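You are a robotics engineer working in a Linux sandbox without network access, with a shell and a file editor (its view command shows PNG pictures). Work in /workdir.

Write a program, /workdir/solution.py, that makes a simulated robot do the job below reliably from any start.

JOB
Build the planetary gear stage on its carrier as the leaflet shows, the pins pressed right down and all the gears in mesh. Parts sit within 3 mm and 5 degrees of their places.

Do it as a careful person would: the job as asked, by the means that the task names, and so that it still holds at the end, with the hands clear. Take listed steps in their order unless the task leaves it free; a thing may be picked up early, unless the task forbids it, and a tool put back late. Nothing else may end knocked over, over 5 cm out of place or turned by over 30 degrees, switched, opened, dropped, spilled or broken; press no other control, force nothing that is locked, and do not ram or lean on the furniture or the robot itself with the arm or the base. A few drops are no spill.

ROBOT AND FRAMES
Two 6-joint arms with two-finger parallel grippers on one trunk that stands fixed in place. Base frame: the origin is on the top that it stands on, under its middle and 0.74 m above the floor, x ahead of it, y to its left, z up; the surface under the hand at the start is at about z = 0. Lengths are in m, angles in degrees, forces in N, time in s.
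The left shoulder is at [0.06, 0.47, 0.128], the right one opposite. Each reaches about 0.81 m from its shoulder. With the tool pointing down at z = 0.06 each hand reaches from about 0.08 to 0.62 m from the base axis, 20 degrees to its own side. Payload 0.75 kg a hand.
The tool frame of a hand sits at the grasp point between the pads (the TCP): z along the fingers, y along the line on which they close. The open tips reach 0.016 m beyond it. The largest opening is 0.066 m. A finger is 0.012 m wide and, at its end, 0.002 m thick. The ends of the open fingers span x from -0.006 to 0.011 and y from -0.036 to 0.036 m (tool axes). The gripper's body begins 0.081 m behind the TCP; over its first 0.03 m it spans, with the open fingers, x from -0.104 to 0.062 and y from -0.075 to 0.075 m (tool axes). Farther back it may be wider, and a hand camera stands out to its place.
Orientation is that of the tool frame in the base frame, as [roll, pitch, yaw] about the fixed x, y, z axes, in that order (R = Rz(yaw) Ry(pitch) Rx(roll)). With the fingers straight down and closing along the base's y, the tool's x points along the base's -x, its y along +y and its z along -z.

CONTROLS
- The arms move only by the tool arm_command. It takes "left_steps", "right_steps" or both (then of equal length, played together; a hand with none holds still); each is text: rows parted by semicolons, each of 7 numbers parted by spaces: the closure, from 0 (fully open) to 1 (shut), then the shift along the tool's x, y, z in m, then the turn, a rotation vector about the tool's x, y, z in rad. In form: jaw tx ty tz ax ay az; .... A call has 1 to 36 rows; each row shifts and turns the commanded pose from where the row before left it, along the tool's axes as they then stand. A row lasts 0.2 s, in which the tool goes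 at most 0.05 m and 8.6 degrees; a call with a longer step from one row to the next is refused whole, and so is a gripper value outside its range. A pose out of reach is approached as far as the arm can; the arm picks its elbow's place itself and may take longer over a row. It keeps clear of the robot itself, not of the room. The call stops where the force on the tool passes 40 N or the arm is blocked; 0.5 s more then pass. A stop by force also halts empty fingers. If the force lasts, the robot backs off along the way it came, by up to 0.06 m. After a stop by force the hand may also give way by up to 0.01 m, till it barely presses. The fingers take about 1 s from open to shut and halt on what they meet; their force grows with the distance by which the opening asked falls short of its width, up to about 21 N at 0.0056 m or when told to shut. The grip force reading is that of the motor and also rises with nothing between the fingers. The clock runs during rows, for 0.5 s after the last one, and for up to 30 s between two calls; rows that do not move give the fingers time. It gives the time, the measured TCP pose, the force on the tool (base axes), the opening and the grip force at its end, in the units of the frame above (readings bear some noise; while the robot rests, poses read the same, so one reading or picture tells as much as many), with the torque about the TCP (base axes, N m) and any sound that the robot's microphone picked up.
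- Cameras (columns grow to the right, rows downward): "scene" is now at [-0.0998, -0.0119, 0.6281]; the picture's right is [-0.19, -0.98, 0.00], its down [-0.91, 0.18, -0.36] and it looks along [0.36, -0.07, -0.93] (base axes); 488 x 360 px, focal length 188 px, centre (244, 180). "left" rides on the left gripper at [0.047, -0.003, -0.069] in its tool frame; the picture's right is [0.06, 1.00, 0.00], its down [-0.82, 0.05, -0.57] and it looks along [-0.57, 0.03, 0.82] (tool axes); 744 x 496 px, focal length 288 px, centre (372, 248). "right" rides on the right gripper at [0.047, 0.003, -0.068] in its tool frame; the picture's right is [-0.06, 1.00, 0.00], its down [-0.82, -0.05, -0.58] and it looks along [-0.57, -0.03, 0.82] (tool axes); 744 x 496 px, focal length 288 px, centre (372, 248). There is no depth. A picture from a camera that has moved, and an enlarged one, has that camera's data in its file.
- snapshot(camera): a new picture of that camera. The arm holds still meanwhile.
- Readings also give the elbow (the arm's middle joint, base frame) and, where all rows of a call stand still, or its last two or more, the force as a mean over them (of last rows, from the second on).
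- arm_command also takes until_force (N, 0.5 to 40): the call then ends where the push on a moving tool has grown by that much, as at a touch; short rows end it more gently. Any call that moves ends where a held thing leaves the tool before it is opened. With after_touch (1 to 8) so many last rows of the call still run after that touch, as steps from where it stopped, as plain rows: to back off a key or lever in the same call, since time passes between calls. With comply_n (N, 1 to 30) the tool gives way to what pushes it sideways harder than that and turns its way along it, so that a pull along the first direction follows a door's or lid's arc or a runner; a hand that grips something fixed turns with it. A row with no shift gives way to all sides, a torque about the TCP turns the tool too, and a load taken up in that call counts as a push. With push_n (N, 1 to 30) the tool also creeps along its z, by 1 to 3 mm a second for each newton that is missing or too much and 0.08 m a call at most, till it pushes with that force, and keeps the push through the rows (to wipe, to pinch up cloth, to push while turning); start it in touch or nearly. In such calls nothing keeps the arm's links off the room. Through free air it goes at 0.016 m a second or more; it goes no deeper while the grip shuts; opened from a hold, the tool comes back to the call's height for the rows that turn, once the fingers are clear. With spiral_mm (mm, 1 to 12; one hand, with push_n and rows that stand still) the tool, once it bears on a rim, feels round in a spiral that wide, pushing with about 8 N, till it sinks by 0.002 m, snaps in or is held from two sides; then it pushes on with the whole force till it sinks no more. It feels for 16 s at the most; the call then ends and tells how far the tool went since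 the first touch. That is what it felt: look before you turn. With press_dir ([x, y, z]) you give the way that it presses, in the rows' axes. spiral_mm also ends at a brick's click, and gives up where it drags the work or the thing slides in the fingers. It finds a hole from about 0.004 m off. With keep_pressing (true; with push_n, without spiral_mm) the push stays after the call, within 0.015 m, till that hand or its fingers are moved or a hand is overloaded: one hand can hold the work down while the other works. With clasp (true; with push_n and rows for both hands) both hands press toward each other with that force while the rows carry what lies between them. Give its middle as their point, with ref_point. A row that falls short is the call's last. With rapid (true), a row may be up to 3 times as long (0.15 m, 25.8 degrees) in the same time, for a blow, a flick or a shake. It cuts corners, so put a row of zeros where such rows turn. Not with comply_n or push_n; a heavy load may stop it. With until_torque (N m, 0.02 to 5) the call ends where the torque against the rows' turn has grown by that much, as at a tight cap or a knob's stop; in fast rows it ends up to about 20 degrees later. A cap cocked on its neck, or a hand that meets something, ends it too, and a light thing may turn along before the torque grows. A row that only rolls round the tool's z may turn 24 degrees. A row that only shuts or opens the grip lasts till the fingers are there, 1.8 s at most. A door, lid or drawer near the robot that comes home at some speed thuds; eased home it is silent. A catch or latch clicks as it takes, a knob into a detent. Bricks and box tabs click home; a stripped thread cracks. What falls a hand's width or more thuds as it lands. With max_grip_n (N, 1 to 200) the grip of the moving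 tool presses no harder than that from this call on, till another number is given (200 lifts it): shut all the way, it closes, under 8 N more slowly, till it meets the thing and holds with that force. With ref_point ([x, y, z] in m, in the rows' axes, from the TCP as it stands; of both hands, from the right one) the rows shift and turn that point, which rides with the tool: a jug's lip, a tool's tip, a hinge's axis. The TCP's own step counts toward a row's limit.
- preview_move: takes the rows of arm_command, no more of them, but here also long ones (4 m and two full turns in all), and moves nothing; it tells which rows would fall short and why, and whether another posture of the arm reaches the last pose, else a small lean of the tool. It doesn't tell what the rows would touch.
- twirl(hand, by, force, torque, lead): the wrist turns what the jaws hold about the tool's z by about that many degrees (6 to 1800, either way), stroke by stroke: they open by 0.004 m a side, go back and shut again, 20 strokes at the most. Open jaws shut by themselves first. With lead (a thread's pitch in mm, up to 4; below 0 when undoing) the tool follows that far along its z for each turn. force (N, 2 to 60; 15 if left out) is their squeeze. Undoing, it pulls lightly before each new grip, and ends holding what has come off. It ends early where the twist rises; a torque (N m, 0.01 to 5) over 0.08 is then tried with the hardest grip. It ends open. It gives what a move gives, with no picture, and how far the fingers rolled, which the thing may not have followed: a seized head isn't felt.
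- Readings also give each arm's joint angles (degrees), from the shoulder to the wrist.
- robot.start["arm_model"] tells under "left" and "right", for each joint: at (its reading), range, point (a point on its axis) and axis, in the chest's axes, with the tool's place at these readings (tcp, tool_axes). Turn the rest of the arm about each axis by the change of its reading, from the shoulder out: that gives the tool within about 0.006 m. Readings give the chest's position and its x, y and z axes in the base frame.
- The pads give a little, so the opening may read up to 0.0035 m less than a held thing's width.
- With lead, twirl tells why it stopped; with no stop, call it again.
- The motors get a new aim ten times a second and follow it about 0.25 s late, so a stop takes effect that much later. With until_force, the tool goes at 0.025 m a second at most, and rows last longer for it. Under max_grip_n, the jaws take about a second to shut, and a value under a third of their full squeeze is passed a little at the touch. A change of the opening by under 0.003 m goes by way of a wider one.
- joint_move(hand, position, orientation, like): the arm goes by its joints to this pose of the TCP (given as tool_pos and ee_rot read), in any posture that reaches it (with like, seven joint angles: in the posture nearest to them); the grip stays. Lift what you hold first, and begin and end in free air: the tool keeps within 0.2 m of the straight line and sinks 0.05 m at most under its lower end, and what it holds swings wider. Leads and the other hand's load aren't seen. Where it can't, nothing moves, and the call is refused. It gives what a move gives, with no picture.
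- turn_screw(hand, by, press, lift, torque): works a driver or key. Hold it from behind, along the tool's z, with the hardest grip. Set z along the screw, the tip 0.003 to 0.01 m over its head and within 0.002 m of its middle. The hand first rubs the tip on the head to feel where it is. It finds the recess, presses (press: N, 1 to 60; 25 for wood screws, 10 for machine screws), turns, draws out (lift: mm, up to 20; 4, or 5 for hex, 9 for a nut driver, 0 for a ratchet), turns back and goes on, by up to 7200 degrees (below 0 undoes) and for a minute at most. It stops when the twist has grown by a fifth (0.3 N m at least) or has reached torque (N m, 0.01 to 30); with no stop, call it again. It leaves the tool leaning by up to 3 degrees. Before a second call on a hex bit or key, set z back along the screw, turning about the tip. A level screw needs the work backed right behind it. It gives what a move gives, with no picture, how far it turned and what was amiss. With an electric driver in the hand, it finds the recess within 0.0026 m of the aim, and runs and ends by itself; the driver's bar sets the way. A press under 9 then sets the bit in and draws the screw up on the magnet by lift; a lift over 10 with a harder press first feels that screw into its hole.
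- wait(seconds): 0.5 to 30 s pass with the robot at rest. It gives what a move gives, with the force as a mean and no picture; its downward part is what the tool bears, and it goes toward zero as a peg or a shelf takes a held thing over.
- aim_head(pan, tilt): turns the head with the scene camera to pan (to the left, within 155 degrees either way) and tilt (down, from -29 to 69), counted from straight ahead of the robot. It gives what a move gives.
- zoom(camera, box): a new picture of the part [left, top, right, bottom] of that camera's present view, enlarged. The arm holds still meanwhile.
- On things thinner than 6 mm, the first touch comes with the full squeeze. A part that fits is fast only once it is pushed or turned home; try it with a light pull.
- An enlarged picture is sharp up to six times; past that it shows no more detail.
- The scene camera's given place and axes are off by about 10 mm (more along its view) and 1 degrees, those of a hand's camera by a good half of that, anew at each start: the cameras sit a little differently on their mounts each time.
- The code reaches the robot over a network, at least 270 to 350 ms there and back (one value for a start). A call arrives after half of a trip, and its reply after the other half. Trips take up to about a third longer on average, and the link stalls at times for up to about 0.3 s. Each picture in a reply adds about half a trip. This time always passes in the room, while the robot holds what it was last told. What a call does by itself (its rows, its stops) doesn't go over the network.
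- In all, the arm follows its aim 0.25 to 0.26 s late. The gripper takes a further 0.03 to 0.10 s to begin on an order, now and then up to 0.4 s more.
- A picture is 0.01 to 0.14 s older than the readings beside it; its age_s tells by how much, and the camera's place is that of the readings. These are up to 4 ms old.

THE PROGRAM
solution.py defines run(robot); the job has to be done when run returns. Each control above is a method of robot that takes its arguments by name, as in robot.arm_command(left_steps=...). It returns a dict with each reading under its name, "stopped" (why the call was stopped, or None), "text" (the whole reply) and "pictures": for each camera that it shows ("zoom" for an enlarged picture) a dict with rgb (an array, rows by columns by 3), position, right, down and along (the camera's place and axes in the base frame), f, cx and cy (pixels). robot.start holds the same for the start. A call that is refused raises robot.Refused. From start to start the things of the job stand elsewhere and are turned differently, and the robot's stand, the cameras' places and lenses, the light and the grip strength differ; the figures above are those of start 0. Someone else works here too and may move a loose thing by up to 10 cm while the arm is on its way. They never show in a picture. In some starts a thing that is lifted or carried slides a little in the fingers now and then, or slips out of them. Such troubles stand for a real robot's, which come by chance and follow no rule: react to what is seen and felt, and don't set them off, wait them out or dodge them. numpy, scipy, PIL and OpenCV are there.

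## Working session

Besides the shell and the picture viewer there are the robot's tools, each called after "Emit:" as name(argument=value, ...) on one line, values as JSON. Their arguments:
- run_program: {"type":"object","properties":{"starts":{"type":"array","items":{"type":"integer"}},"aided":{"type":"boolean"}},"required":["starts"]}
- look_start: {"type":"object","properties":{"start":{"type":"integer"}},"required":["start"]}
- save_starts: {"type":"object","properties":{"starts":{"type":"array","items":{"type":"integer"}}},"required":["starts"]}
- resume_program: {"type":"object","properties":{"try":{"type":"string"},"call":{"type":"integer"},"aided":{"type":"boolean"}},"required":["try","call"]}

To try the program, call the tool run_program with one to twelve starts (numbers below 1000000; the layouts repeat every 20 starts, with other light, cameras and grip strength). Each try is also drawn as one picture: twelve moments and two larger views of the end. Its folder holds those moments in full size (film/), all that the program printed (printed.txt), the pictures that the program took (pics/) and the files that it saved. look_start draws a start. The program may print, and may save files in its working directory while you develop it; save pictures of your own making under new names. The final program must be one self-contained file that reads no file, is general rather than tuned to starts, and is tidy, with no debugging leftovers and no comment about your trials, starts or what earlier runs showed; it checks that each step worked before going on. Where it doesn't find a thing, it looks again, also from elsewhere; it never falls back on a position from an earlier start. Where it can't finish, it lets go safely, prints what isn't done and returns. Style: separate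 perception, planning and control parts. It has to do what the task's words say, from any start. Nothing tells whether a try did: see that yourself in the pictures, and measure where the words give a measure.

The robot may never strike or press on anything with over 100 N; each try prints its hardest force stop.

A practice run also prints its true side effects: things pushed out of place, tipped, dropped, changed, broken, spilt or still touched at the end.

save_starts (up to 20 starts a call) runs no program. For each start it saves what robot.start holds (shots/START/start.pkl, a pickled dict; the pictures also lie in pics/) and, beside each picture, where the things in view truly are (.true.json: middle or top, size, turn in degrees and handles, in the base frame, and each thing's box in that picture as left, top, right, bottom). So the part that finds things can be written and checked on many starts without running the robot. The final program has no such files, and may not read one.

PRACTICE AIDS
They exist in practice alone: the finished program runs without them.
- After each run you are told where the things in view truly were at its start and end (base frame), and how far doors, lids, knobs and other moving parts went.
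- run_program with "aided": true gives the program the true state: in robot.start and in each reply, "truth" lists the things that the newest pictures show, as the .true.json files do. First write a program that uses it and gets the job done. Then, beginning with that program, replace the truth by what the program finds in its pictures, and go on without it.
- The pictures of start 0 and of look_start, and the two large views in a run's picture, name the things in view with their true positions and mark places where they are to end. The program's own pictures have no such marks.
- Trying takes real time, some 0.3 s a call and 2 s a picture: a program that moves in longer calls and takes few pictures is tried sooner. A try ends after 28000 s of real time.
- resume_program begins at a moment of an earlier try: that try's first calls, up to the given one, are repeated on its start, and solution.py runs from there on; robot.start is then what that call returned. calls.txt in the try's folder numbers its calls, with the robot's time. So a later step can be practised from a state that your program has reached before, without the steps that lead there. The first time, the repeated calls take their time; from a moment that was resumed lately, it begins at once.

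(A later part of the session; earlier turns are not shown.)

Emit:
run_program(starts=[419,519,500,502,503,504,505,507,509,510,511,518])

```text
start 419: the program ran to its end; ended at 739 s after 329 calls; force stops 0; side effects: none; picture: runs/032_start419/film.png
truly, at the start (base frame, m): flanged bronze bush middle [0.052, 0.138, 0.008], turned -116.0 degrees; planet gear middle [0.101, -0.173, 0.007], turned -86.0 degrees; flanged bronze bush middle [-0.002, 0.169, 0.008], turned -94.0 degrees; planet gear middle [0.057, -0.263, 0.007], turned -90.0 degrees; flanged bronze bush middle [-0.023, 0.259, 0.008], turned -91.0 degrees; planet gear middle [0.005, -0.339, 0.007], turned -109.0 degrees; sun gear shaft middle [0.215, -0.389, 0.036], turned -90.0 degrees; carrier plate middle [0.148, 0.317, 0.01], turned -72.0 degrees; ring gear middle [0.228, 0.14, 0.007], turned -65.0 degrees; planet pin middle [0.215, -0.251, 0.024], turned -90.0 degrees; planet pin middle [0.215, -0.293, 0.024], turned -90.0 degrees; planet pin middle [0.215, -0.335, 0.024], turned -90.0 degrees; steel parts dish middle [0.495, 0.43, 0.021], turned -90.0 degrees; paint brush middle [0.515, -0.51, 0.008], turned -76.0 degrees; gear stage leaflet middle [0.474, -0.053, 0.133], turned -99.0 degrees
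truly, at the end (base frame, m): planet gear middle [0.133, -0.022, 0.035], turned -84.0 degrees; flanged bronze bush middle [0.133, -0.022, 0.034], turned -73.0 degrees; planet gear middle [0.183, -0.049, 0.035], turned -103.0 degrees; planet gear middle [0.134, -0.079, 0.035], turned -126.0 degrees; sun gear shaft middle [0.15, -0.05, 0.046], turned -30.0 degrees; carrier plate middle [0.158, -0.05, 0.053], turned -89.0 degrees; ring gear middle [0.149, -0.049, 0.035], turned -19.0 degrees; planet pin middle [0.134, -0.079, 0.034], turned -60.0 degrees; planet pin middle [0.133, -0.021, 0.035], turned -52.0 degrees; planet pin middle [0.183, -0.05, 0.034], turned -51.0 degrees; steel parts dish middle [0.495, 0.43, 0.021], turned -90.0 degrees; paint brush middle [0.515, -0.51, 0.008], turned -76.0 degrees
The gear stage is built.
real 1079

start 519: the program ran to its end; ended at 717 s after 308 calls; force stops 0; side effects: none; picture: runs/032_start519/film.png
truly, at the start (base frame, m): flanged bronze bush middle [0.052, 0.138, 0.008], turned -116.0 degrees; planet gear middle [0.101, -0.173, 0.007], turned -86.0 degrees; flanged bronze bush middle [-0.002, 0.169, 0.008], turned -94.0 degrees; planet gear middle [0.058, -0.263, 0.007], turned -90.0 degrees; flanged bronze bush middle [-0.023, 0.259, 0.008], turned -91.0 degrees; planet gear middle [0.005, -0.339, 0.007], turned -109.0 degrees; sun gear shaft middle [0.215, -0.389, 0.036], turned -90.0 degrees; carrier plate middle [0.148, 0.317, 0.01], turned -72.0 degrees; ring gear middle [0.228, 0.14, 0.007], turned -65.0 degrees; planet pin middle [0.215, -0.251, 0.024], turned -90.0 degrees; planet pin middle [0.215, -0.293, 0.024], turned -90.0 degrees; planet pin middle [0.215, -0.335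, 0.024], turned -90.0 degrees; steel parts dish middle [0.495, 0.43, 0.021], turned -90.0 degrees; paint brush middle [0.515, -0.51, 0.008], turned -76.0 degrees
truly, at the end (base frame, m): planet gear middle [0.133, -0.021, 0.035], turned -83.0 degrees; planet gear middle [0.183, -0.05, 0.035], turned -105.0 degrees; planet gear middle [0.133, -0.079, 0.035], turned -125.0 degrees; sun gear shaft middle [0.15, -0.05, 0.046], turned -55.0 degrees; carrier plate middle [0.158, -0.05, 0.053], turned -90.0 degrees; ring gear middle [0.15, -0.05, 0.035], turned -47.0 degrees; planet pin middle [0.133, -0.079, 0.034], turned -60.0 degrees; planet pin middle [0.133, -0.021, 0.034], turned -59.0 degrees; planet pin middle [0.183, -0.05, 0.034], turned -60.0 degrees; steel parts dish middle [0.495, 0.43, 0.021], turned -90.0 degrees; paint brush middle [0.515, -0.51, 0.008], turned -76.0 degrees
The gear stage is built.
real 1056

start 500: the program ran to its end; ended at 759 s after 327 calls; force stops 0; side effects: none; picture: runs/032_start500/film.png
truly, at the start (base frame, m): flanged bronze bush middle [0.077, 0.088, 0.008], turned -70.0 degrees; planet gear middle [0.039, -0.145, 0.007], turned -62.0 degrees; flanged bronze bush middle [0.029, 0.171, 0.008], turned -88.0 degrees; planet gear middle [0.108, -0.314, 0.007], turned -75.0 degrees; flanged bronze bush middle [-0.023, 0.223, 0.008], turned -67.0 degrees; planet gear middle [-0.022, -0.289, 0.007], turned -106.0 degrees; sun gear shaft middle [0.215, -0.389, 0.036], turned -90.0 degrees; carrier plate middle [0.176, 0.289, 0.01], turned -45.0 degrees; ring gear middle [0.248, 0.102, 0.007], turned -102.0 degrees; planet pin middle [0.215, -0.251, 0.024], turned -90.0 degrees; planet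 pin middle [0.215, -0.293, 0.024], turned -90.0 degrees; planet pin middle [0.215, -0.335, 0.024], turned -90.0 degrees; steel parts dish middle [0.495, 0.43, 0.021], turned -90.0 degrees; paint brush middle [0.515, -0.51, 0.008], turned -76.0 degrees
truly, at the end (base frame, m): planet gear middle [0.133, -0.021, 0.035], turned -62.0 degrees; planet gear middle [0.133, -0.079, 0.035], turned -43.0 degrees; planet gear middle [0.183, -0.05, 0.035], turned -141.0 degrees; sun gear shaft middle [0.15, -0.05, 0.046], turned -34.0 degrees; carrier plate middle [0.158, -0.05, 0.053], turned -90.0 degrees; ring gear middle [0.15, -0.049, 0.035], turned -61.0 degrees; planet pin middle [0.133, -0.079, 0.034], turned -64.0 degrees; planet pin middle [0.133, -0.021, 0.034], turned -62.0 degrees; planet pin middle [0.183, -0.05, 0.035], turned -61.0 degrees; steel parts dish middle [0.495, 0.43, 0.021], turned -90.0 degrees; paint brush middle [0.515, -0.51, 0.008], turned -76.0 degrees
The gear stage is built.
real 1071

start 502: the program ran to its end; ended at 713 s after 311 calls; force stops 0; side effects: none; picture: runs/032_start502/film.png
truly, at the start (base frame, m): flanged bronze bush middle [0.023, 0.172, 0.008], turned -128.0 degrees; planet gear middle [0.006, -0.119, 0.007], turned -59.0 degrees; flanged bronze bush middle [-0.023, 0.192, 0.008], turned -84.0 degrees; planet gear middle [0.102, -0.194, 0.007], turned -117.0 degrees; flanged bronze bush middle [0.082, 0.266, 0.008], turned -89.0 degrees; planet gear middle [0.081, -0.312, 0.007], turned -53.0 degrees; sun gear shaft middle [0.215, -0.289, 0.036], turned -90.0 degrees; carrier plate middle [0.262, 0.368, 0.01], turned -98.0 degrees; ring gear middle [0.199, 0.219, 0.007],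 turned -119.0 degrees; planet pin middle [0.215, -0.151, 0.024], turned -90.0 degrees; planet pin middle [0.215, -0.193, 0.024], turned -90.0 degrees; planet pin middle [0.215, -0.235, 0.024], turned -90.0 degrees; steel parts dish middle [0.495, 0.53, 0.021], turned -90.0 degrees; paint brush middle [0.515, -0.41, 0.008], turned -76.0 degrees; gear stage leaflet middle [0.458, 0.144, 0.133], turned -84.0 degrees
truly, at the end (base frame, m): planet gear middle [0.133, 0.022, 0.035], turned -116.0 degrees; flanged bronze bush middle [0.133, 0.079, 0.034], turned -52.0 degrees; planet gear middle [0.183, 0.051, 0.035], turned -116.0 degrees; planet gear middle [0.133, 0.079, 0.035], turned -176.0 degrees; sun gear shaft middle [0.15, 0.05, 0.046], turned -65.0 degrees; carrier plate middle [0.158, 0.051, 0.053], turned -90.0 degrees; ring gear middle [0.15, 0.051, 0.035], turned 160.0 degrees; planet pin middle [0.133, 0.021, 0.034], turned -75.0 degrees; planet pin middle [0.133, 0.079, 0.034], turned -53.0 degrees; planet pin middle [0.183, 0.05, 0.034], turned -68.0 degrees; steel parts dish middle [0.495, 0.53, 0.021], turned -90.0 degrees; paint brush middle [0.515, -0.41, 0.008], turned -76.0 degrees; gear stage leaflet middle [0.458, 0.144, 0.133], turned -84.0 degrees
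The gear stage is built.
real 948

start 503: the program ran to its end; ended at 747 s after 345 calls; force stops 0; side effects: none; picture: runs/032_start503/film.png
truly, at the start (base frame, m): flanged bronze bush middle [0.033, 0.095, 0.008], turned -114.0 degrees; planet gear middle [0.119, -0.218, 0.007], turned -110.0 degrees; flanged bronze bush middle [0.11, 0.072, 0.008], turned -91.0 degrees; planet gear middle [0.11, -0.303, 0.007], turned -95.0 degrees; flanged bronze bush middle [0.008, 0.162, 0.008], turned -117.0 degrees; planet gear middle [0.02, -0.299, 0.007], turned -43.0 degrees; sun gear shaft middle [0.215, -0.389, 0.036], turned -90.0 degrees; carrier plate middle [0.23, 0.341, 0.01], turned -97.0 degrees; ring gear middle [0.221, 0.113, 0.007], turned -93.0 degrees; steel parts dish middle [0.495, 0.43, 0.021], turned -90.0 degrees; gear stage leaflet middle [0.464, -0.139, 0.133], turned -99.0 degrees; paint brush middle [0.515, -0.51, 0.008], turned -76.0 degrees
truly, at the end (base frame, m): planet gear middle [0.183, -0.05, 0.035], turned -111.0 degrees; flanged bronze bush middle [0.133, -0.021, 0.034], turned -89.0 degrees; planet gear middle [0.133, -0.021, 0.035], turned -111.0 degrees; planet gear middle [0.133, -0.078, 0.035], turned -93.0 degrees; sun gear shaft middle [0.15, -0.05, 0.046], turned -47.0 degrees; carrier plate middle [0.158, -0.05, 0.053], turned -90.0 degrees; ring gear middle [0.149, -0.049, 0.035], turned -78.0 degrees; planet pin middle [0.133, -0.079, 0.035], turned -63.0 degrees; planet pin middle [0.133, -0.021, 0.034], turned -65.0 degrees; planet pin middle [0.183, -0.05, 0.034], turned -60.0 degrees; steel parts dish middle [0.495, 0.43, 0.021], turned -90.0 degrees; paint brush middle [0.515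, -0.51, 0.008], turned -76.0 degrees; gear stage leaflet middle [0.464, -0.139, 0.133], turned -99.0 degrees
The gear stage is built.
real 1079

start 504: the program ran to its end; ended at 725 s after 311 calls; force stops 0; side effects: none; picture: runs/032_start504/film.png
truly, at the start (base frame, m): flanged bronze bush middle [0.001, 0.098, 0.008], turned -115.0 degrees; planet gear middle [0.014, -0.101, 0.007], turned -83.0 degrees; flanged bronze bush middle [0.094, 0.188, 0.008], turned -67.0 degrees; planet gear middle [0.107, -0.226, 0.007], turned -62.0 degrees; flanged bronze bush middle [0.14, 0.273, 0.008], turned -107.0 degrees; planet gear middle [-0.008, -0.26, 0.007], turned -45.0 degrees; sun gear shaft middle [0.215, -0.389, 0.036], turned -90.0 degrees; carrier plate middle [0.314, 0.284, 0.01], turned -57.0 degrees; ring gear middle [0.225, 0.104, 0.007], turned -115.0 degrees; planet pin middle [0.215, -0.251, 0.024], turned -90.0 degrees; planet pin middle [0.215, -0.293, 0.024], turned -90.0 degrees; planet pin middle [0.215, -0.335, 0.024], turned -90.0 degrees; steel parts dish middle [0.495, 0.43, 0.021], turned -90.0 degrees; paint brush middle [0.515, -0.51, 0.008], turned -76.0 degrees; gear stage leaflet middle [0.462, -0.118, 0.133], turned -78.0 degrees
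truly, at the end (base frame, m): planet gear middle [0.133, -0.078, 0.035], turned 126.0 degrees; flanged bronze bush middle [0.133, -0.021, 0.034], turned -67.0 degrees; planet gear middle [0.133, -0.021, 0.035], turned -54.0 degrees; planet gear middle [0.183, -0.049, 0.035], turned -72.0 degrees; sun gear shaft middle [0.15, -0.05, 0.046], turned -43.0 degrees; carrier plate middle [0.158, -0.05, 0.053], turned -90.0 degrees; ring gear middle [0.149, -0.049, 0.035], turned -72.0 degrees; planet pin middle [0.133, -0.079, 0.035], turned -61.0 degrees; planet pin middle [0.133, -0.021, 0.035], turned -60.0 degrees; planet pin middle [0.183, -0.05, 0.034], turned -55.0 degrees; steel parts dish middle [0.495, 0.43, 0.021], turned -90.0 degrees; paint brush middle [0.515, -0.51, 0.008], turned -76.0 degrees; gear stage leaflet middle [0.462, -0.118, 0.133], turned -78.0 degrees
The gear stage is built.
real 1009

start 505: the program ran to its end; ended at 881 s after 404 calls; force stops 0; side effects: none; picture: runs/032_start505/film.png
truly, at the start (base frame, m): flanged bronze bush middle [0.044, 0.186, 0.008], turned -124.0 degrees; planet gear middle [0.165, -0.06, 0.007], turned -60.0 degrees; flanged bronze bush middle [-0.026, 0.187, 0.008], turned -103.0 degrees; planet gear middle [0.042, -0.186, 0.007], turned -81.0 degrees; flanged bronze bush middle [0.041, 0.309, 0.008], turned -124.0 degrees; planet gear middle [0.129, -0.314, 0.007], turned -112.0 degrees; sun gear shaft middle [0.215, -0.289, 0.036], turned -90.0 degrees; carrier plate middle [0.188, 0.379, 0.01], turned -99.0 degrees; ring gear middle [0.198, 0.245, 0.007], turned -84.0 degrees; planet pin middle [0.215, -0.151, 0.024], turned -90.0 degrees; planet pin middle [0.215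, -0.193, 0.024], turned -90.0 degrees; planet pin middle [0.215, -0.235, 0.024], turned -90.0 degrees; steel parts dish middle [0.495, 0.53, 0.021], turned -90.0 degrees; paint brush middle [0.515, -0.41, 0.008], turned -76.0 degrees
truly, at the end (base frame, m): planet gear middle [0.134, 0.078, 0.035], turned -33.0 degrees; planet gear middle [0.133, 0.021, 0.035], turned -155.0 degrees; planet gear middle [0.183, 0.05, 0.035], turned -30.0 degrees; sun gear shaft middle [0.15, 0.05, 0.046], turned -69.0 degrees; carrier plate middle [0.158, 0.049, 0.053], turned -90.0 degrees; ring gear middle [0.15, 0.051, 0.035], turned -57.0 degrees; planet pin middle [0.133, 0.021, 0.034], turned -74.0 degrees; planet pin middle [0.133, 0.078, 0.034], turned -65.0 degrees; planet pin middle [0.183, 0.05, 0.034], turned -74.0 degrees; steel parts dish middle [0.495, 0.53, 0.021], turned -90.0 degrees; paint brush middle [0.515, -0.41, 0.008], turned -76.0 degrees
Trying again: the right arm was stopped on its way.
Trying again: the planet isn't where it was.
The gear stage is built.
real 1324

start 507: the program ran to its end; ended at 756 s after 333 calls; force stops 0; side effects: none; picture: runs/032_start507/film.png
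truly, at the start (base frame, m): flanged bronze bush middle [0.1, 0.144, 0.008], turned -95.0 degrees; planet gear middle [0.135, -0.174, 0.007], turned -86.0 degrees; flanged bronze bush middle [0.023, 0.096, 0.008], turned -66.0 degrees; planet gear middle [0.014, -0.239, 0.007], turned -97.0 degrees; flanged bronze bush middle [0.065, 0.288, 0.008], turned -109.0 degrees; planet gear middle [0.01, -0.318, 0.007], turned -88.0 degrees; sun gear shaft middle [0.215, -0.389, 0.036], turned -90.0 degrees; carrier plate middle [0.218, 0.339, 0.01], turned -47.0 degrees; ring gear middle [0.217, 0.159, 0.007], turned -81.0 degrees; planet pin middle [0.215, -0.251, 0.024], turned -90.0 degrees; planet pin middle [0.215, -0.293, 0.024], turned -90.0 degrees; planet pin middle [0.215, -0.335, 0.024], turned -90.0 degrees; steel parts dish middle [0.495, 0.43, 0.021], turned -90.0 degrees; paint brush middle [0.515, -0.51, 0.008], turned -76.0 degrees
truly, at the end (base frame, m): planet gear middle [0.134, -0.022, 0.035], turned -78.0 degrees; planet gear middle [0.183, -0.05, 0.035], turned -116.0 degrees; planet gear middle [0.133, -0.079, 0.035], turned -98.0 degrees; sun gear shaft middle [0.15, -0.05, 0.046], turned -39.0 degrees; carrier plate middle [0.158, -0.051, 0.053], turned -90.0 degrees; ring gear middle [0.15, -0.05, 0.035], turned -73.0 degrees; planet pin middle [0.133, -0.079, 0.034], turned -67.0 degrees; planet pin middle [0.133, -0.022, 0.034], turned -54.0 degrees; planet pin middle [0.183, -0.05, 0.035], turned -52.0 degrees; steel parts dish middle [0.495, 0.43, 0.021], turned -90.0 degrees; paint brush middle [0.515, -0.51, 0.008], turned -76.0 degrees
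The gear stage is built.
real 1106

start 509: the program ran to its end; ended at 708 s after 306 calls; force stops 0; side effects: none; picture: runs/032_start509/film.png
truly, at the start (base frame, m): flanged bronze bush middle [0.08, 0.224, 0.008], turned -81.0 degrees; planet gear middle [0.229, -0.064, 0.007], turned -97.0 degrees; flanged bronze bush middle [0.018, 0.3, 0.008], turned -105.0 degrees; planet gear middle [0.059, -0.105, 0.007], turned -66.0 degrees; flanged bronze bush middle [-0.041, 0.259, 0.008], turned -121.0 degrees; planet gear middle [0.099, -0.308, 0.007], turned -95.0 degrees; sun gear shaft middle [0.215, -0.289, 0.036], turned -90.0 degrees; carrier plate middle [0.247, 0.436, 0.01], turned -42.0 degrees; ring gear middle [0.195, 0.241, 0.007], turned -107.0 degrees; planet pin middle [0.215, -0.235, 0.024], turned -90.0 degrees; steel parts dish middle [0.495, 0.53, 0.021], turned -90.0 degrees; paint brush middle [0.515, -0.41, 0.008], turned -76.0 degrees; gear stage leaflet middle [0.456, 0.087, 0.133], turned -92.0 degrees
truly, at the end (base frame, m): planet gear middle [0.183, 0.05, 0.035], turned -90.0 degrees; planet gear middle [0.134, 0.022, 0.035], turned 30.0 degrees; planet gear middle [0.133, 0.079, 0.035], turned 171.0 degrees; sun gear shaft middle [0.15, 0.05, 0.046], turned -72.0 degrees; carrier plate middle [0.158, 0.05, 0.053], turned -90.0 degrees; ring gear middle [0.15, 0.05, 0.035], turned -106.0 degrees; planet pin middle [0.133, 0.021, 0.034], turned -69.0 degrees; planet pin middle [0.133, 0.079, 0.034], turned -52.0 degrees; planet pin middle [0.183, 0.05, 0.034], turned -74.0 degrees; steel parts dish middle [0.495, 0.53, 0.021], turned -90.0 degrees; paint brush middle [0.515, -0.41, 0.008],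 turned -76.0 degrees
The gear stage is built.
real 1007

start 510: the program ran to its end; ended at 736 s after 322 calls; force stops 0; side effects: none; picture: runs/032_start510/film.png
truly, at the start (base frame, m): flanged bronze bush middle [0.012, 0.096, 0.008], turned -105.0 degrees; planet gear middle [-0.007, -0.158, 0.007], turned -82.0 degrees; flanged bronze bush middle [0.032, 0.23, 0.008], turned -93.0 degrees; planet gear middle [0.123, -0.169, 0.007], turned -47.0 degrees; flanged bronze bush middle [0.02, 0.325, 0.008], turned -79.0 degrees; planet gear middle [0.052, -0.214, 0.007], turned -90.0 degrees; sun gear shaft middle [0.215, -0.339, 0.036], turned -90.0 degrees; carrier plate middle [0.24, 0.309, 0.01], turned -31.0 degrees; ring gear middle [0.173, 0.172, 0.007], turned -97.0 degrees; planet pin middle [0.215, -0.285, 0.024], turned -90.0 degrees; steel parts dish middle [0.495, 0.48, 0.021], turned -90.0 degrees; gear stage leaflet middle [0.434, -0.102, 0.133], turned -88.0 degrees; paint brush middle [0.515, -0.46, 0.008], turned -76.0 degrees
truly, at the end (base frame, m): planet gear middle [0.134, -0.029, 0.035], turned -105.0 degrees; planet gear middle [0.134, 0.028, 0.035], turned -46.0 degrees; planet gear middle [0.183, 0.0, 0.035], turned -107.0 degrees; sun gear shaft middle [0.15, 0.0, 0.046], turned -52.0 degrees; carrier plate middle [0.158, 0.0, 0.053], turned -90.0 degrees; ring gear middle [0.15, 0.0, 0.035], turned -168.0 degrees; planet pin middle [0.133, -0.029, 0.034], turned -65.0 degrees; planet pin middle [0.133, 0.029, 0.035], turned -60.0 degrees; planet pin middle [0.183, 0.0, 0.035], turned -69.0 degrees; steel parts dish middle [0.495, 0.48, 0.021], turned -90.0 degrees; paint brush middle [0.515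, -0.46, 0.008], turned -76.0 degrees; gear stage leaflet middle [0.434, -0.102, 0.133], turned -88.0 degrees
The gear stage is built.
real 1037

start 511: the program ran to its end; ended at 717 s after 316 calls; force stops 0; side effects: none; picture: runs/032_start511/film.png
truly, at the start (base frame, m): flanged bronze bush middle [0.024, 0.218, 0.008], turned -86.0 degrees; planet gear middle [0.033, -0.086, 0.007], turned -70.0 degrees; flanged bronze bush middle [0.076, 0.179, 0.008], turned -121.0 degrees; planet gear middle [0.125, -0.192, 0.007], turned -96.0 degrees; flanged bronze bush middle [0.07, 0.296, 0.008], turned -72.0 degrees; planet gear middle [0.127, -0.316, 0.007], turned -75.0 degrees; sun gear shaft middle [0.215, -0.289, 0.036], turned -90.0 degrees; carrier plate middle [0.239, 0.394, 0.01], turned -83.0 degrees; ring gear middle [0.234, 0.21, 0.007], turned -70.0 degrees; planet pin middle [0.215, -0.151, 0.024], turned -90.0 degrees; planet pin middle [0.215, -0.193, 0.024], turned -90.0 degrees; planet pin middle [0.215, -0.235, 0.024], turned -90.0 degrees; steel parts dish middle [0.495, 0.53, 0.021], turned -90.0 degrees; paint brush middle [0.515, -0.41, 0.008], turned -76.0 degrees; gear stage leaflet middle [0.431, 0.149, 0.133], turned -91.0 degrees
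truly, at the end (base frame, m): planet gear middle [0.133, 0.022, 0.035], turned 42.0 degrees; flanged bronze bush middle [0.133, 0.079, 0.034], turned -114.0 degrees; planet gear middle [0.183, 0.051, 0.035], turned -96.0 degrees; planet gear middle [0.133, 0.079, 0.035], turned -59.0 degrees; sun gear shaft middle [0.15, 0.05, 0.046], turned -62.0 degrees; carrier plate middle [0.158, 0.05, 0.053], turned -90.0 degrees; ring gear middle [0.15, 0.051, 0.035], turned -52.0 degrees; planet pin middle [0.133, 0.021, 0.034], turned -75.0 degrees; planet pin middle [0.133, 0.079, 0.034], turned -38.0 degrees; planet pin middle [0.183, 0.05, 0.034], turned -68.0 degrees; steel parts dish middle [0.495, 0.53, 0.021], turned -90.0 degrees; paint brush middle [0.515, -0.41, 0.008], turned -76.0 degrees; gear stage leaflet middle [0.431, 0.149, 0.133], turned -91.0 degrees
The gear stage is built.
real 1017

start 518: the program ran to its end; ended at 843 s after 377 calls; force stops 0; side effects: none; picture: runs/032_start518/film.png
truly, at the start (base frame, m): flanged bronze bush middle [0.116, 0.098, 0.008], turned -62.0 degrees; planet gear middle [0.041, -0.223, 0.007], turned -79.0 degrees; flanged bronze bush middle [0.151, 0.25, 0.008], turned -75.0 degrees; planet gear middle [0.086, -0.29, 0.007], turned -121.0 degrees; flanged bronze bush middle [0.038, 0.145, 0.008], turned -64.0 degrees; planet gear middle [0.154, -0.34, 0.007], turned -69.0 degrees; sun gear shaft middle [0.215, -0.389, 0.036], turned -90.0 degrees; carrier plate middle [0.295, 0.271, 0.01], turned -98.0 degrees; ring gear middle [0.244, 0.105, 0.007], turned -74.0 degrees; steel parts dish middle [0.495, 0.43, 0.021], turned -90.0 degrees; paint brush middle [0.515, -0.51,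 0.008], turned -76.0 degrees; gear stage leaflet middle [0.476, -0.069, 0.133], turned -81.0 degrees
truly, at the end (base frame, m): planet gear middle [0.133, -0.021, 0.035], turned -81.0 degrees; planet gear middle [0.183, -0.05, 0.035], turned -97.0 degrees; planet gear middle [0.133, -0.079, 0.035], turned -20.0 degrees; sun gear shaft middle [0.15, -0.05, 0.046], turned -37.0 degrees; carrier plate middle [0.158, -0.05, 0.053], turned -90.0 degrees; ring gear middle [0.15, -0.049, 0.035], turned -24.0 degrees; planet pin middle [0.133, -0.079, 0.034], turned -60.0 degrees; planet pin middle [0.133, -0.021, 0.034], turned -62.0 degrees; planet pin middle [0.183, -0.05, 0.034], turned -54.0 degrees; steel parts dish middle [0.495, 0.43, 0.021], turned -90.0 degrees; paint brush middle [0.515, -0.51, 0.008], turned -76.0 degrees
Trying again: the bush isn't where it was.
Trying again: the sun isn't seen in its place.
The gear stage is built.
real 1249
```

```bash
cd /workdir; for d in runs/032_*; do echo $d $(tr '\n' '|' < $d/printed.txt | cut -c1-300); grep -h "out of reach\|STOPPED" $d/log.txt | cut -c1-200; done
```

```text
runs/032_start419 The gear stage is built.|real 1079|
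runs/032_start500 The gear stage is built.|real 1071|
runs/032_start502 The gear stage is built.|real 948|
runs/032_start503 The gear stage is built.|real 1079|
runs/032_start504 The gear stage is built.|real 1009|
runs/032_start505 Trying again: the right arm was stopped on its way.|Trying again: the planet isn't where it was.|The gear stage is built.|real 1324|
 393.6 c182 p51 STOPPED stopped in row 20 (right hand): the held thing left the tool; the commanded pose is now the measured one
runs/032_start507 The gear stage is built.|real 1106|
runs/032_start509 The gear stage is built.|real 1007|
runs/032_start510 The gear stage is built.|real 1037|
runs/032_start511 The gear stage is built.|real 1017|
runs/032_start518 Trying again: the bush isn't where it was.|Trying again: the sun isn't seen in its place.|The gear stage is built.|real 1249|
runs/032_start519 The gear stage is built.|real 1056|
```

```bash
cd /workdir; grep -n "PRINT\|TROUBLE" runs/032_start518/log.txt | cut -c1-160; n=$(grep -n "sun isn't seen" runs/032_start518/log.txt | head -1 | cut -d: -f1); sed -n "$((n-22)),$((n+30))p" runs/032_start518/log.txt | cut -c1-170
```

```text
354: 320.2 c150 p42 pick TROUBLE the bush isn't where it was
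355: 320.2 c150 p42 install TROUBLE the bush isn't where it was
356: 320.2 c150 p42 PRINT Trying again: the bush isn't where it was.
750: 679.0 c311 p81 inspect TROUBLE the sun isn't seen in its place
751: 679.0 c311 p81 install TROUBLE the sun isn't seen in its place
752: 679.0 c311 p81 PRINT Trying again: the sun isn't seen in its place.
906: 843.2 c377 p102 PRINT The gear stage is built.
 658.9 c302 p80   fit#409 v71 sun 0.31 n97 [-1.2  -0.41 -2.41 -0.85 -0.99  0.  ]
 658.9 c302 p80   fit#410 v71 sun 0.57 n82 [ 0.02 -0.   -0.02 -0.    0.03 -0.  ]
 658.9 c302 p80   fit#411 v71 sun 0.56 n83 [-0.01  0.    0.   -0.01 -0.02  0.  ]
 658.9 c302 p80 _sight_grip -> ('foot', array([149.41, -47.71,  32.55]), 'lean 0.0')
 658.9 c302 p80   fit#412 v71 fixture 0.55 n646 [-0.14 -0.05  0.11  0.09  0.05 -0.01]
 658.9 c302 p80 tooth_phase -> planet -131 0.89
 658.9 c302 p80 tooth_phase -> planet 107 0.69
 658.9 c302 p80 tooth_phase -> planet 87 0.83
 658.9 c302 p80 tooth_phase -> sun 120 0.40
 658.9 c302 p80 turn_to_mesh -> -0.8
 658.9 c302 p80 poise -> (True, array([ 0.55,  0.72, -0.  ,  0.55, -0.04, -0.8 ]), 'h 3.4', {'tries': 0})
 663.6 c303 p80 dip -> (True, array([-0.03,  1.02,  5.47, -0.38, -0.05,  0.87]), array([-1.5, -5.5,  5.9]))
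 668.7 c304 p80 wriggle -> (True, array([-1.41,  0.23,  9.6 , -1.07, -0.13,  0.46]), array([-0.6, -6.3, -1. ]))
 670.4 c305 p80 lower -> (True, array([0.17, 2.3 , 0.58, 0.14, 0.04, 0.33]), array([0. , 3.2, 3.5]))
 672.2 c306 p80 lower -> (True, array([-0.36,  1.53, -0.11,  0.42, -0.36,  0.45]), array([ 0.1,  2.3, 11.7]))
 675.1 c308 p80 set_fingers -> 18.0 -> 18.0
 677.4 c309 p80 release -> (array([149.93, -45.73,  16.08]), 'lean 0.6')
 679.0 c310 p80 set_fingers -> 42.0 -> 42.0
 679.0 c311 p81   fit#413 v72 fixture 0.51 n944 [ 0.79 -1.95  0.08  1.18  0.15 -0.34]
 679.0 c311 p81   fit#414 v72 fixture 0.52 n944 [ 0.78 -1.92  0.05  1.18  0.12 -0.47]
 679.0 c311 p81   fit#415 v72 sun 0.29 n100 [-0.06  0.45  4.15  0.45 -1.   -0.  ]
 679.0 c311 p81   fit#416 v72 sun 0.32 n100 [-0.06 -0.1   1.81  0.34 -0.66 -0.  ]
 679.0 c311 p81 inspect TROUBLE the sun isn't seen in its place
 679.0 c311 p81 install TROUBLE the sun isn't seen in its place
 679.0 c311 p81 PRINT Trying again: the sun isn't seen in its place.
 679.0 c311 p81 install ('sun', array([149.99, -47.8 ,  16.  ]))
 684.4 c312 p81 travel -> ('right', array([ 0.3 ,  0.28,  0.01,  0.05, -0.21,  0.08]), 'q', array([ 78.,  -9.,  81.,   1., 107.,   1.]))
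 692.5 c321 p88   fit#417 v74 stand 0.90 n116 [ 3.5   1.33 -9.02 -0.15 -0.01 -0.37]
 692.5 c321 p88 survey -> [('plate', [284.0, 272.0])]
 692.5 c321 p88 strange_spots -> []
 692.5 c321 p88 look_for ('sun', array([149.99, -47.8 ,   0.  ]), True)
 700.0 c322 p88 set_fingers -> 66.0 -> 66.0
 707.1 c323 p88 travel -> ('right', array([-0.32,  2.3 ,  0.64,  0.13, -0.37,  0.06]), 'q', array([ 74.,  10.,  97.,   2.,  72., -48.]))
 712.7 c325 p89 travel -> ('right', array([ 0.43,  0.8 ,  0.11, -0.08, -0.34,  0.07]), 'q', array([82., 10., 97.,  2., 72., 50.]))
 712.7 c326 p90 look_for -> ('0.29', array([149.29, -46.54,  46.48]), 'lean 3', [])
 720.1 c327 p90 travel -> ('right', array([ 0.68,  0.81,  0.24, -0.  ,  0.31, -0.17]), 'q', array([ 75.,  13.,  93.,   3.,  72., -46.]))
 721.8 c328 p90 set_fingers -> 42.0 -> 42.0
 721.8 c329 p91   fit#418 v77 fixture 0.51 n987 [-0.6  -0.64 -0.85  0.18 -0.18 -0.2 ]
 721.8 c329 p91   fit#419 v77 fixture 0.51 n987 [-0.75 -0.73 -0.93  0.25 -0.25 -0.18]
 721.8 c329 p91   fit#420 v77 sun 0.42 n101 [ 0.12  0.36  3.8  -2.01 -1.5   0.  ]
 721.8 c329 p91 inspect -> (np.False_, array([ 0.91, -0.69,  3.83, -2.01, -1.5 ,  0.  ]))
 727.7 c330 p91 travel -> ('right', array([ 2.04, -1.27, -0.67,  0.12, -0.23,  0.13]), 'q', array([ 75., -10.,  81.,   1., 107.,   0.]))
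 734.0 c331 p91 pick ('left', 'sun', array([150.89, -48.5 ,  19.83]), 'tilt 0')
 735.5 c332 p91 set_fingers -> 32.0 -> 31.5
 742.2 c333 p91 travel -> ('left', array([ 4.2 , -0.24,  1.58, -0.41, -0.07, -0.06]), 'q', array([-82.,  36.,  54.,   5.,  87.,   2.]))
 742.2 c334 p92   fit#421 v78 sun 0.77 n100 [-0.38  0.96 -3.67 -0.34  1.13 -0.  ]
 745.0 c336 p93   fit#422 v79 sun 0.71 n100 [ 0.26 -0.13 -0.42 -1.66 -0.21  0.  ]
 746.9 c337 p93 poise -> (True, array([-0.28, -0.59, -0.  , -0.02,  0.03, -0.02]), 'h 0.6', {'tries': 4})
 748.5 c338 p93 set_fingers -> 0.0 -> 11.0
 750.8 c339 p93 pick -> [-0.42  0.    0.64  0.04  0.06  0.02]
 752.7 c340 p93 travel -> ('left', array([ 0.4 , -0.06,  0.02, -0.14, -0.02, -0.01]), 'q', array([-82.,  39.,  55.,   4.,  86.,   2.]))
 752.7 c341 p94   fit#423 v80 sun 0.59 n82 [ 0.29  0.03 -0.28 -0.34 -5.21 -0.  ]
 752.7 c341 p94   fit#424 v80 sun 0.40 n84 [-6.26 -0.02 -4.97 -0.63  1.   -0.  ]
```

```bash
cd /workdir; cat src/e_sight.py; cat dev/show.py
```

```text
# ======================================================================================
# Perception: what is known of the bench, and what the cameras add to it
# ======================================================================================

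COARSE = 0.8 * MM           # the size of a pixel at which the soft outlines of fallen parts show best
SPOT_RADIUS = 24 * MM       # how far round a spot a fallen part is sought
CONVINCING = 0.1            # how much better than enough a fit is when it leaves no doubt
# What lies loose on the bench: kind, height of its plan (mm), how many places are tried, and the least score.
SPREAD_OUT = [(RING, 13, 4, 0.5), (PLATE, 5, 6, 0.6), (PLANET, 13, 10, 0.66), (BUSH, 8, 12, 0.62)]


class Part:
    """A part at the pose T. It rests on the "bench", in the "rack", in the "stage" or, after a fall, "astray"."""

    def __init__(self, kind, T, rest="bench"):
        self.kind, self.T, self.rest = kind, T, rest


class Bench:
    """Where things are. A part is either loose, built into the stage or in a hand."""

    def __init__(self):
        self.fixture = self.rack = None
        self.card = Shape()
        self.loose, self.built = [], []
        self.lost_at = None         # where a part went missing last

    def stage(self):
        return [(FIXTURE, self.fixture)] + [(part.kind.shape, part.T) for part in self.built]

    def store(self):
        return [(RACK, self.rack)] + [(part.kind.shape, part.T) for part in self.loose if part.rest == "rack"]

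    def things(self, without=None):
        parts = [(part.kind.shape, part.T) for part in self.loose + self.built if part is not without]
        return [(FIXTURE, self.fixture), (RACK, self.rack), (self.card, pose())] + parts

    def lacks(self, kind):
        return sum(part.kind is kind for part in self.loose + self.built) < sum(other is kind for other, _ in LEAFLET)

    def lose(self, part):
        self.loose.remove(part)
        self.lost_at = part.kind.centre(part.T) * [1, 1, 0]

    def distance(self, points):
        """How far each point is from the nearest thing."""
        return np.min([shape.distance(carry(inverse(T), points)) for shape, T in self.things()], 0)

    def has_room(self, kind, T, overlap):
        """Whether a part could be at T, reaching into the bench or other things only here and there, by so much."""
        points = carry(T, kind.surface)
        depths = np.maximum(-np.minimum(points[:, 2], self.distance(points)), 0)
        twins = [part.T for part in self.loose + self.built if part.kind is kind]
        return (depths.max() < overlap and depths.mean() < overlap / 6
                and all(np.linalg.norm(kind.centre(T) - kind.centre(P)) > kind.radius for P in twins))

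    def survey(self, overview):
        """Takes in an overview; tells whether fixture and rack are known."""
        if self.fixture is None:
            self.fixture = next((fit.T for fit in overview.find([(FIXTURE, pose())], 20 * MM, 120 * DEG, 2)
                                 if fit.score > 0.55), None)
        if self.rack is None:
            stored = [(kind, pose(slot)) for kind, slot in zip((PIN, PIN, PIN, SUN), RACK_SLOTS)]
            members = [(RACK, pose())] + [(kind.shape, T) for kind, T in stored]
            self.rack = next((fit.T for fit in overview.find(members, 15 * MM, 180 * DEG, 3) if fit.score > 0.5), None)
            if self.rack is not None:
                self.loose = [Part(kind, self.rack @ T, "rack") for kind, T in stored]
        if self.fixture is None or self.rack is None:
            return False
        self.card = self.card if self.card.blocks else overview.leaflet()
        self.loose = [part for part in self.loose if part.rest != "bench"]
        for kind, z, count, least in SPREAD_OUT:
            for fit in overview.find([(kind.shape, pose())], z * MM, kind.period, count):
                if fit.score > least and self.lacks(kind) and self.has_room(kind, fit.T, 8 * MM):
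                    self.loose.append(Part(kind, fit.T))
        return True


def fallen_poses(kind, spot, bench):
    """Rough poses of the middle of a part that has fallen at a spot, each with a shape that it may show."""
    floors = np.arange(0, 0.06, 12 * MM)
    gaps = bench.distance(spot + np.outer(floors - 4 * MM, UP))
    floors = floors[gaps * (floors > 0) < max(0.7 * kind.radius, 20 * MM)]
    poses = [pose(spot + UP * z) @ resting for resting in kind.resting_poses() for z in floors]
    return [(shape, T) for T in poses for shape in kind.shapes_at(T)]


def wedged_poses(bench):
    """The same for the sun when its teeth are wedged between the planets, like a ball in a socket."""
    return [(SUN.shape, bench.fixture @ pose(UP * z, tipped(angle, way)) @ pose(-SUN_TEETH) @ SUN.middle)
            for z in (42 * MM, 46 * MM) for angle in np.arange(0, 65, 7) * DEG for way in ways_to_lean(angle, 50)]


def proposals(kind, rough, reach, view, camera, bench):
    """The rough poses that suit a view best, once they are shifted by up to reach."""
    lift, back = inverse(kind.middle), inverse(camera)
    span = np.arange(-reach, reach + 1 * MM, 2 * MM)
    shifts = np.array([(x, y, 0) for x in span for y in span])
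    found = []
    for shape, T in rough:
        outline = outline_in(view, camera, [(shape, lift)], T, ())
        if len(outline) > TELLING:
            scores = outline.match(np.eye(3), shifts @ back[:3, :3].T, 1.5)
            found += [(scores[k], shape, pose(shifts[k]) @ T) for k in highest_peaks(scores, 2)]
    for shape in (kind.shape, kind.lying):
        ranked = (T for _, its, T in sorted(found, key=lambda guess: -guess[0]) if its is shape)
        for T in itertools.islice((T for T in ranked if bench.has_room(kind, T @ lift, 9 * MM)), 2 * len(span)):
            yield shape, T


def seek(kind, rough, reach, sights, bench):
    """The best fit of a part within reach of some rough poses; its score is by how much it is better than enough."""
    spot = rough[0][1][:3, 3] * [1, 1, 0]
    sights = [(view.reduced(np.linalg.norm(camera[:3, 3] - spot) / COARSE), camera) for view, camera in sights]
    hiding, lift = [(solid, T, -3 * MM) for solid, T in bench.things()], inverse(kind.middle)
    guesses = [(shape, *shake(sights, [(shape, lift)], T, hiding))
               for sight in sights for shape, T in proposals(kind, rough, reach, *sight, bench)]
    best = Fit(None, score=-1)
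    for shape, T, _ in sorted(guesses, key=lambda guess: guess[0].enough - guess[2])[:12]:
        fit = fit_shapes(sights, [(shape, lift)], T, spread(4 * MM, 6 * DEG, 6 * MM), hiding, reach=0.02, draws=2)
        if fit.score - shape.enough > best.score and fit.count > TELLING and bench.has_room(kind, fit.T @ lift, 4 * MM):
            best = Fit(fit.T @ lift, fit.covariance, fit.score - shape.enough, fit.count)
    return best


def seek_around(kind, spot, wide, sights, bench):
    """The best fit of a part that has fallen at a spot or, if wide, near by: on the bench or on other things."""
    if kind is SUN and np.linalg.norm(spot - bench.fixture[:3, 3]) < 2 * SPOT_RADIUS:
        fit = seek(SUN, wedged_poses(bench), 4 * MM, sights, bench)
        fit.score += 0.5 * CONVINCING       # so few poses seldom match by chance
        if fit.score > 0:
            return fit
    best = Fit(None, score=-1)
    for step in sorted(itertools.product((-1, 0, 1), (-1, 0, 1), [0]), key=np.linalg.norm)[:9 if wide else 1]:
        if best.score < CONVINCING:
            rough = fallen_poses(kind, spot + 1.8 * SPOT_RADIUS * np.array(step), bench)
            best = max(best, seek(kind, rough, SPOT_RADIUS, sights, bench), key=lambda fit: fit.score)
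    return best


class Eye:
    """The camera of one hand."""

    def __init__(self, arm, bench):
        self.arm, self.bench = arm, bench
        self.view = None

    def find_mount(self, view):
        """Finds how the camera sits on the hand from the fingers that it shows; tells whether it did."""
        arm = self.arm
        fit = fit_shapes([(view, arm.reported_mount)], [(finger_shape(arm.width), pose())], pose(),
                         spread(9 * MM, 0.5 * DEG), search=0.15, reach=0.1, draws=12)
        if fit.score > 0.75:
            arm.mount = inverse(fit.T) @ arm.reported_mount
        return fit.score > 0.75

    def look(self, at=None, zoom=2.0):
        """Takes a picture, enlarged round a point if one is given."""
        box = None
        if at is not None:
            whole = self.arm.first_view
            half = whole.size / zoom / 2
            middle = np.clip(whole.pixels(carry(inverse(self.arm.camera), at)), half, whole.size - half)
            box = [int(round(value)) for value in (*(middle - half), *(middle + half))]
        self.view = self.arm.look(box)

    def _in_hand(self):
        """What rides with the hand and can hide other things."""
        arm = self.arm
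        if arm.part is None:
            return [(finger_shape(arm.width), arm.hand, 1 * MM)]
        kind = arm.part.kind
        return [(finger_shape(kind.width), arm.hand, 1 * MM), (kind.shape, arm.hand @ arm.grip, 1 * MM)]

    def locate_hand(self, landmarks, lasting=True, doubt=None, hiding=()):
        """Corrects the hand's pose by the landmarks in the picture; tells whether they were found."""
        arm, hand, hiding = self.arm, self.arm.hand, self._in_hand() + list(hiding)
        members = [(shape, inverse(hand) @ T) for shape, T in landmarks]
        sights, prior = [(self.view, arm.camera)], 2 * arm.calibration.doubt(arm.q) + spread(1.5 * MM, 0.6 * DEG)
        if not arm.calibration.sightings:
            fit = fit_shapes(sights, members, hand, spread(12 * MM, 2 * DEG), hiding, search=0.16, reach=0.04, draws=10)
        else:
            fit = fit_shapes(sights, members, hand, prior, hiding, search=0.05, reach=0.02)
            if fit.score < 0.55:
                wider = fit_shapes(sights, members, hand, prior, hiding, search=0.1, reach=0.02, draws=6)
                fit = wider if wider.score > fit.score + 0.08 else fit
        if fit.score < 0.45 or fit.count < 40:
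            return False
        covariance = fit.covariance if doubt is None else fit.covariance + doubt
        arm.calibration.learn(arm.q, hand @ inverse(fit.T) @ hand, covariance, lasting)
        return True

    def find(self, part, shift, rise, tilt):
        """The pose of a part that is off its known one by about so much, or None."""
        kind, camera, astray = part.kind, self.arm.camera, part.rest == "astray"
        hiding = self._in_hand() + [(solid, T, -1 * MM if solid is RACK or astray else 0.5 * MM)
                                    for solid, T in self.bench.things(without=part)]
        distance = np.linalg.norm((camera - part.T)[:3, 3])
        prior = spread(shift, tilt, rise, 5 * DEG if kind.period else 3 * DEG * math.sin(lean(part.T)))
        best, found = -CONVINCING if astray else 0, None
        for shape in kind.shapes_at(part.T):
            view = self.view.reduced(distance / COARSE) if shape is kind.lying else self.view
            fit = fit_shapes([(view, camera)], [(shape, inverse(kind.middle))], part.T @ kind.middle, prior, hiding,
                             search=2.5 * shift / distance, draws=2)
            if fit.score - shape.enough > best:
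                best, found = fit.score - shape.enough, fit.T @ inverse(kind.middle)
        return found

    def find_held(self):
        """Fits the pose of the held part in the hand; it may have slid or swung between the fingers."""
        arm, kind = self.arm, self.arm.part.kind
        hiding = [(finger_shape(min(kind.width, arm.width + 2 * MM)), pose(), 0.3 * MM)]
        hiding += [(shape, inverse(arm.hand) @ T, -0.5 * MM) for shape, T in self.bench.stage()]

        def fit_near(grip, slid, draws=0):
            shift = np.array([2 * slid, 0.7, 2 * slid]) * MM
            turn = np.array([4 if kind.wall else 1.5, 2 + slid, 3 * slid if kind.period or kind.wall else 0.01]) * DEG
            held, prior = inverse(pose(PAD)) @ grip, np.diag(np.r_[shift, turn] ** 2)
            fit = fit_shapes([(self.view, arm.mount)], [(kind.shape, held)], pose(PAD), prior, hiding,
                             search=0.04 * slid, draws=draws)
            return Fit(fit.T @ held, fit.covariance, fit.score, fit.count)

        near = fit_near(arm.grip, 1, 4)
        swung = [fit_near(pose(PAD, about_y(a)) @ pose(-PAD) @ arm.grip, 3) for a in np.arange(-40, 41, 10) * DEG]
        far = max(swung, key=lambda fit: fit.score * (fit.count > 0.6 * near.count))
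        far = fit_near(fit_near(far.T, 2, 10).T, 1)
        return far if far.score > near.score + 0.05 and far.count > 0.6 * near.count else near

    def tooth_phase(self, kind, T):
        """The phase of a gear at T, as a complex number that is the nearer to length 1 the clearer it is."""
        view, camera, points = self.view, self.arm.camera, carry(T, kind.teeth.points)
        aside = np.cross(T[:3, 2], unit(points - T[:3, 3])) * MM
        pixels = np.stack([view.pixels(carry(inverse(camera), points + side * aside)) for side in (-1, 0, 1)])
        seen = view.contains(pixels).all(0)
        for shape, place, *_ in self._in_hand() + self.bench.stage():
            back = inverse(place)
            seen &= ~shape.hides(carry(back, points + 0.5 * MM * UP), (back @ camera)[:3, 3], 0)
        left, middle, right = np.log(view.sample(view.channels[..., 0], pixels) + 1)
        total = (saturate(middle - np.maximum(left, right)) * seen) @ np.exp(1j * kind.teeth.phases)
        turn = bearing((inverse(self.bench.fixture) @ T)[:3, 0])
        return total / (abs(total) + 12) * np.exp(1j * kind.teeth.count * turn)

    def turn_to_mesh(self):
        """How far the held part has to turn for its teeth to suit the planets in the stage."""
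        arm, kind = self.arm, self.arm.part.kind
        planets = [part for part in self.bench.built if part.kind is PLANET]
        if not (kind.teeth and planets):
            return 0.0
        wanted = sum(self.tooth_phase(PLANET, planet.T) for planet in planets)
        return float(np.angle(wanted * np.conj(self.tooth_phase(kind, arm.hand @ arm.grip)))) / kind.teeth.count
from lib import *
import sys
L=pickle.load(open('../runs/005_start1/log.pkl','rb'))
ims=[];lab=[]
for i,(t,r) in enumerate(L):
    if t in('rack','planet','z','ring','plate','bush'):
        p=list(r['pictures'].values())[0];ims.append(p['rgb']);lab.append(f'{i} {t}');print(i,t,p['rgb'].shape,p['f'])
mont(ims[:6],cols=2,labels=lab[:6],out='/workdir/pics/m.png')
mont(ims[6:],cols=3,labels=lab[6:],out='/workdir/pics/m2.png',sc=0.85)
```

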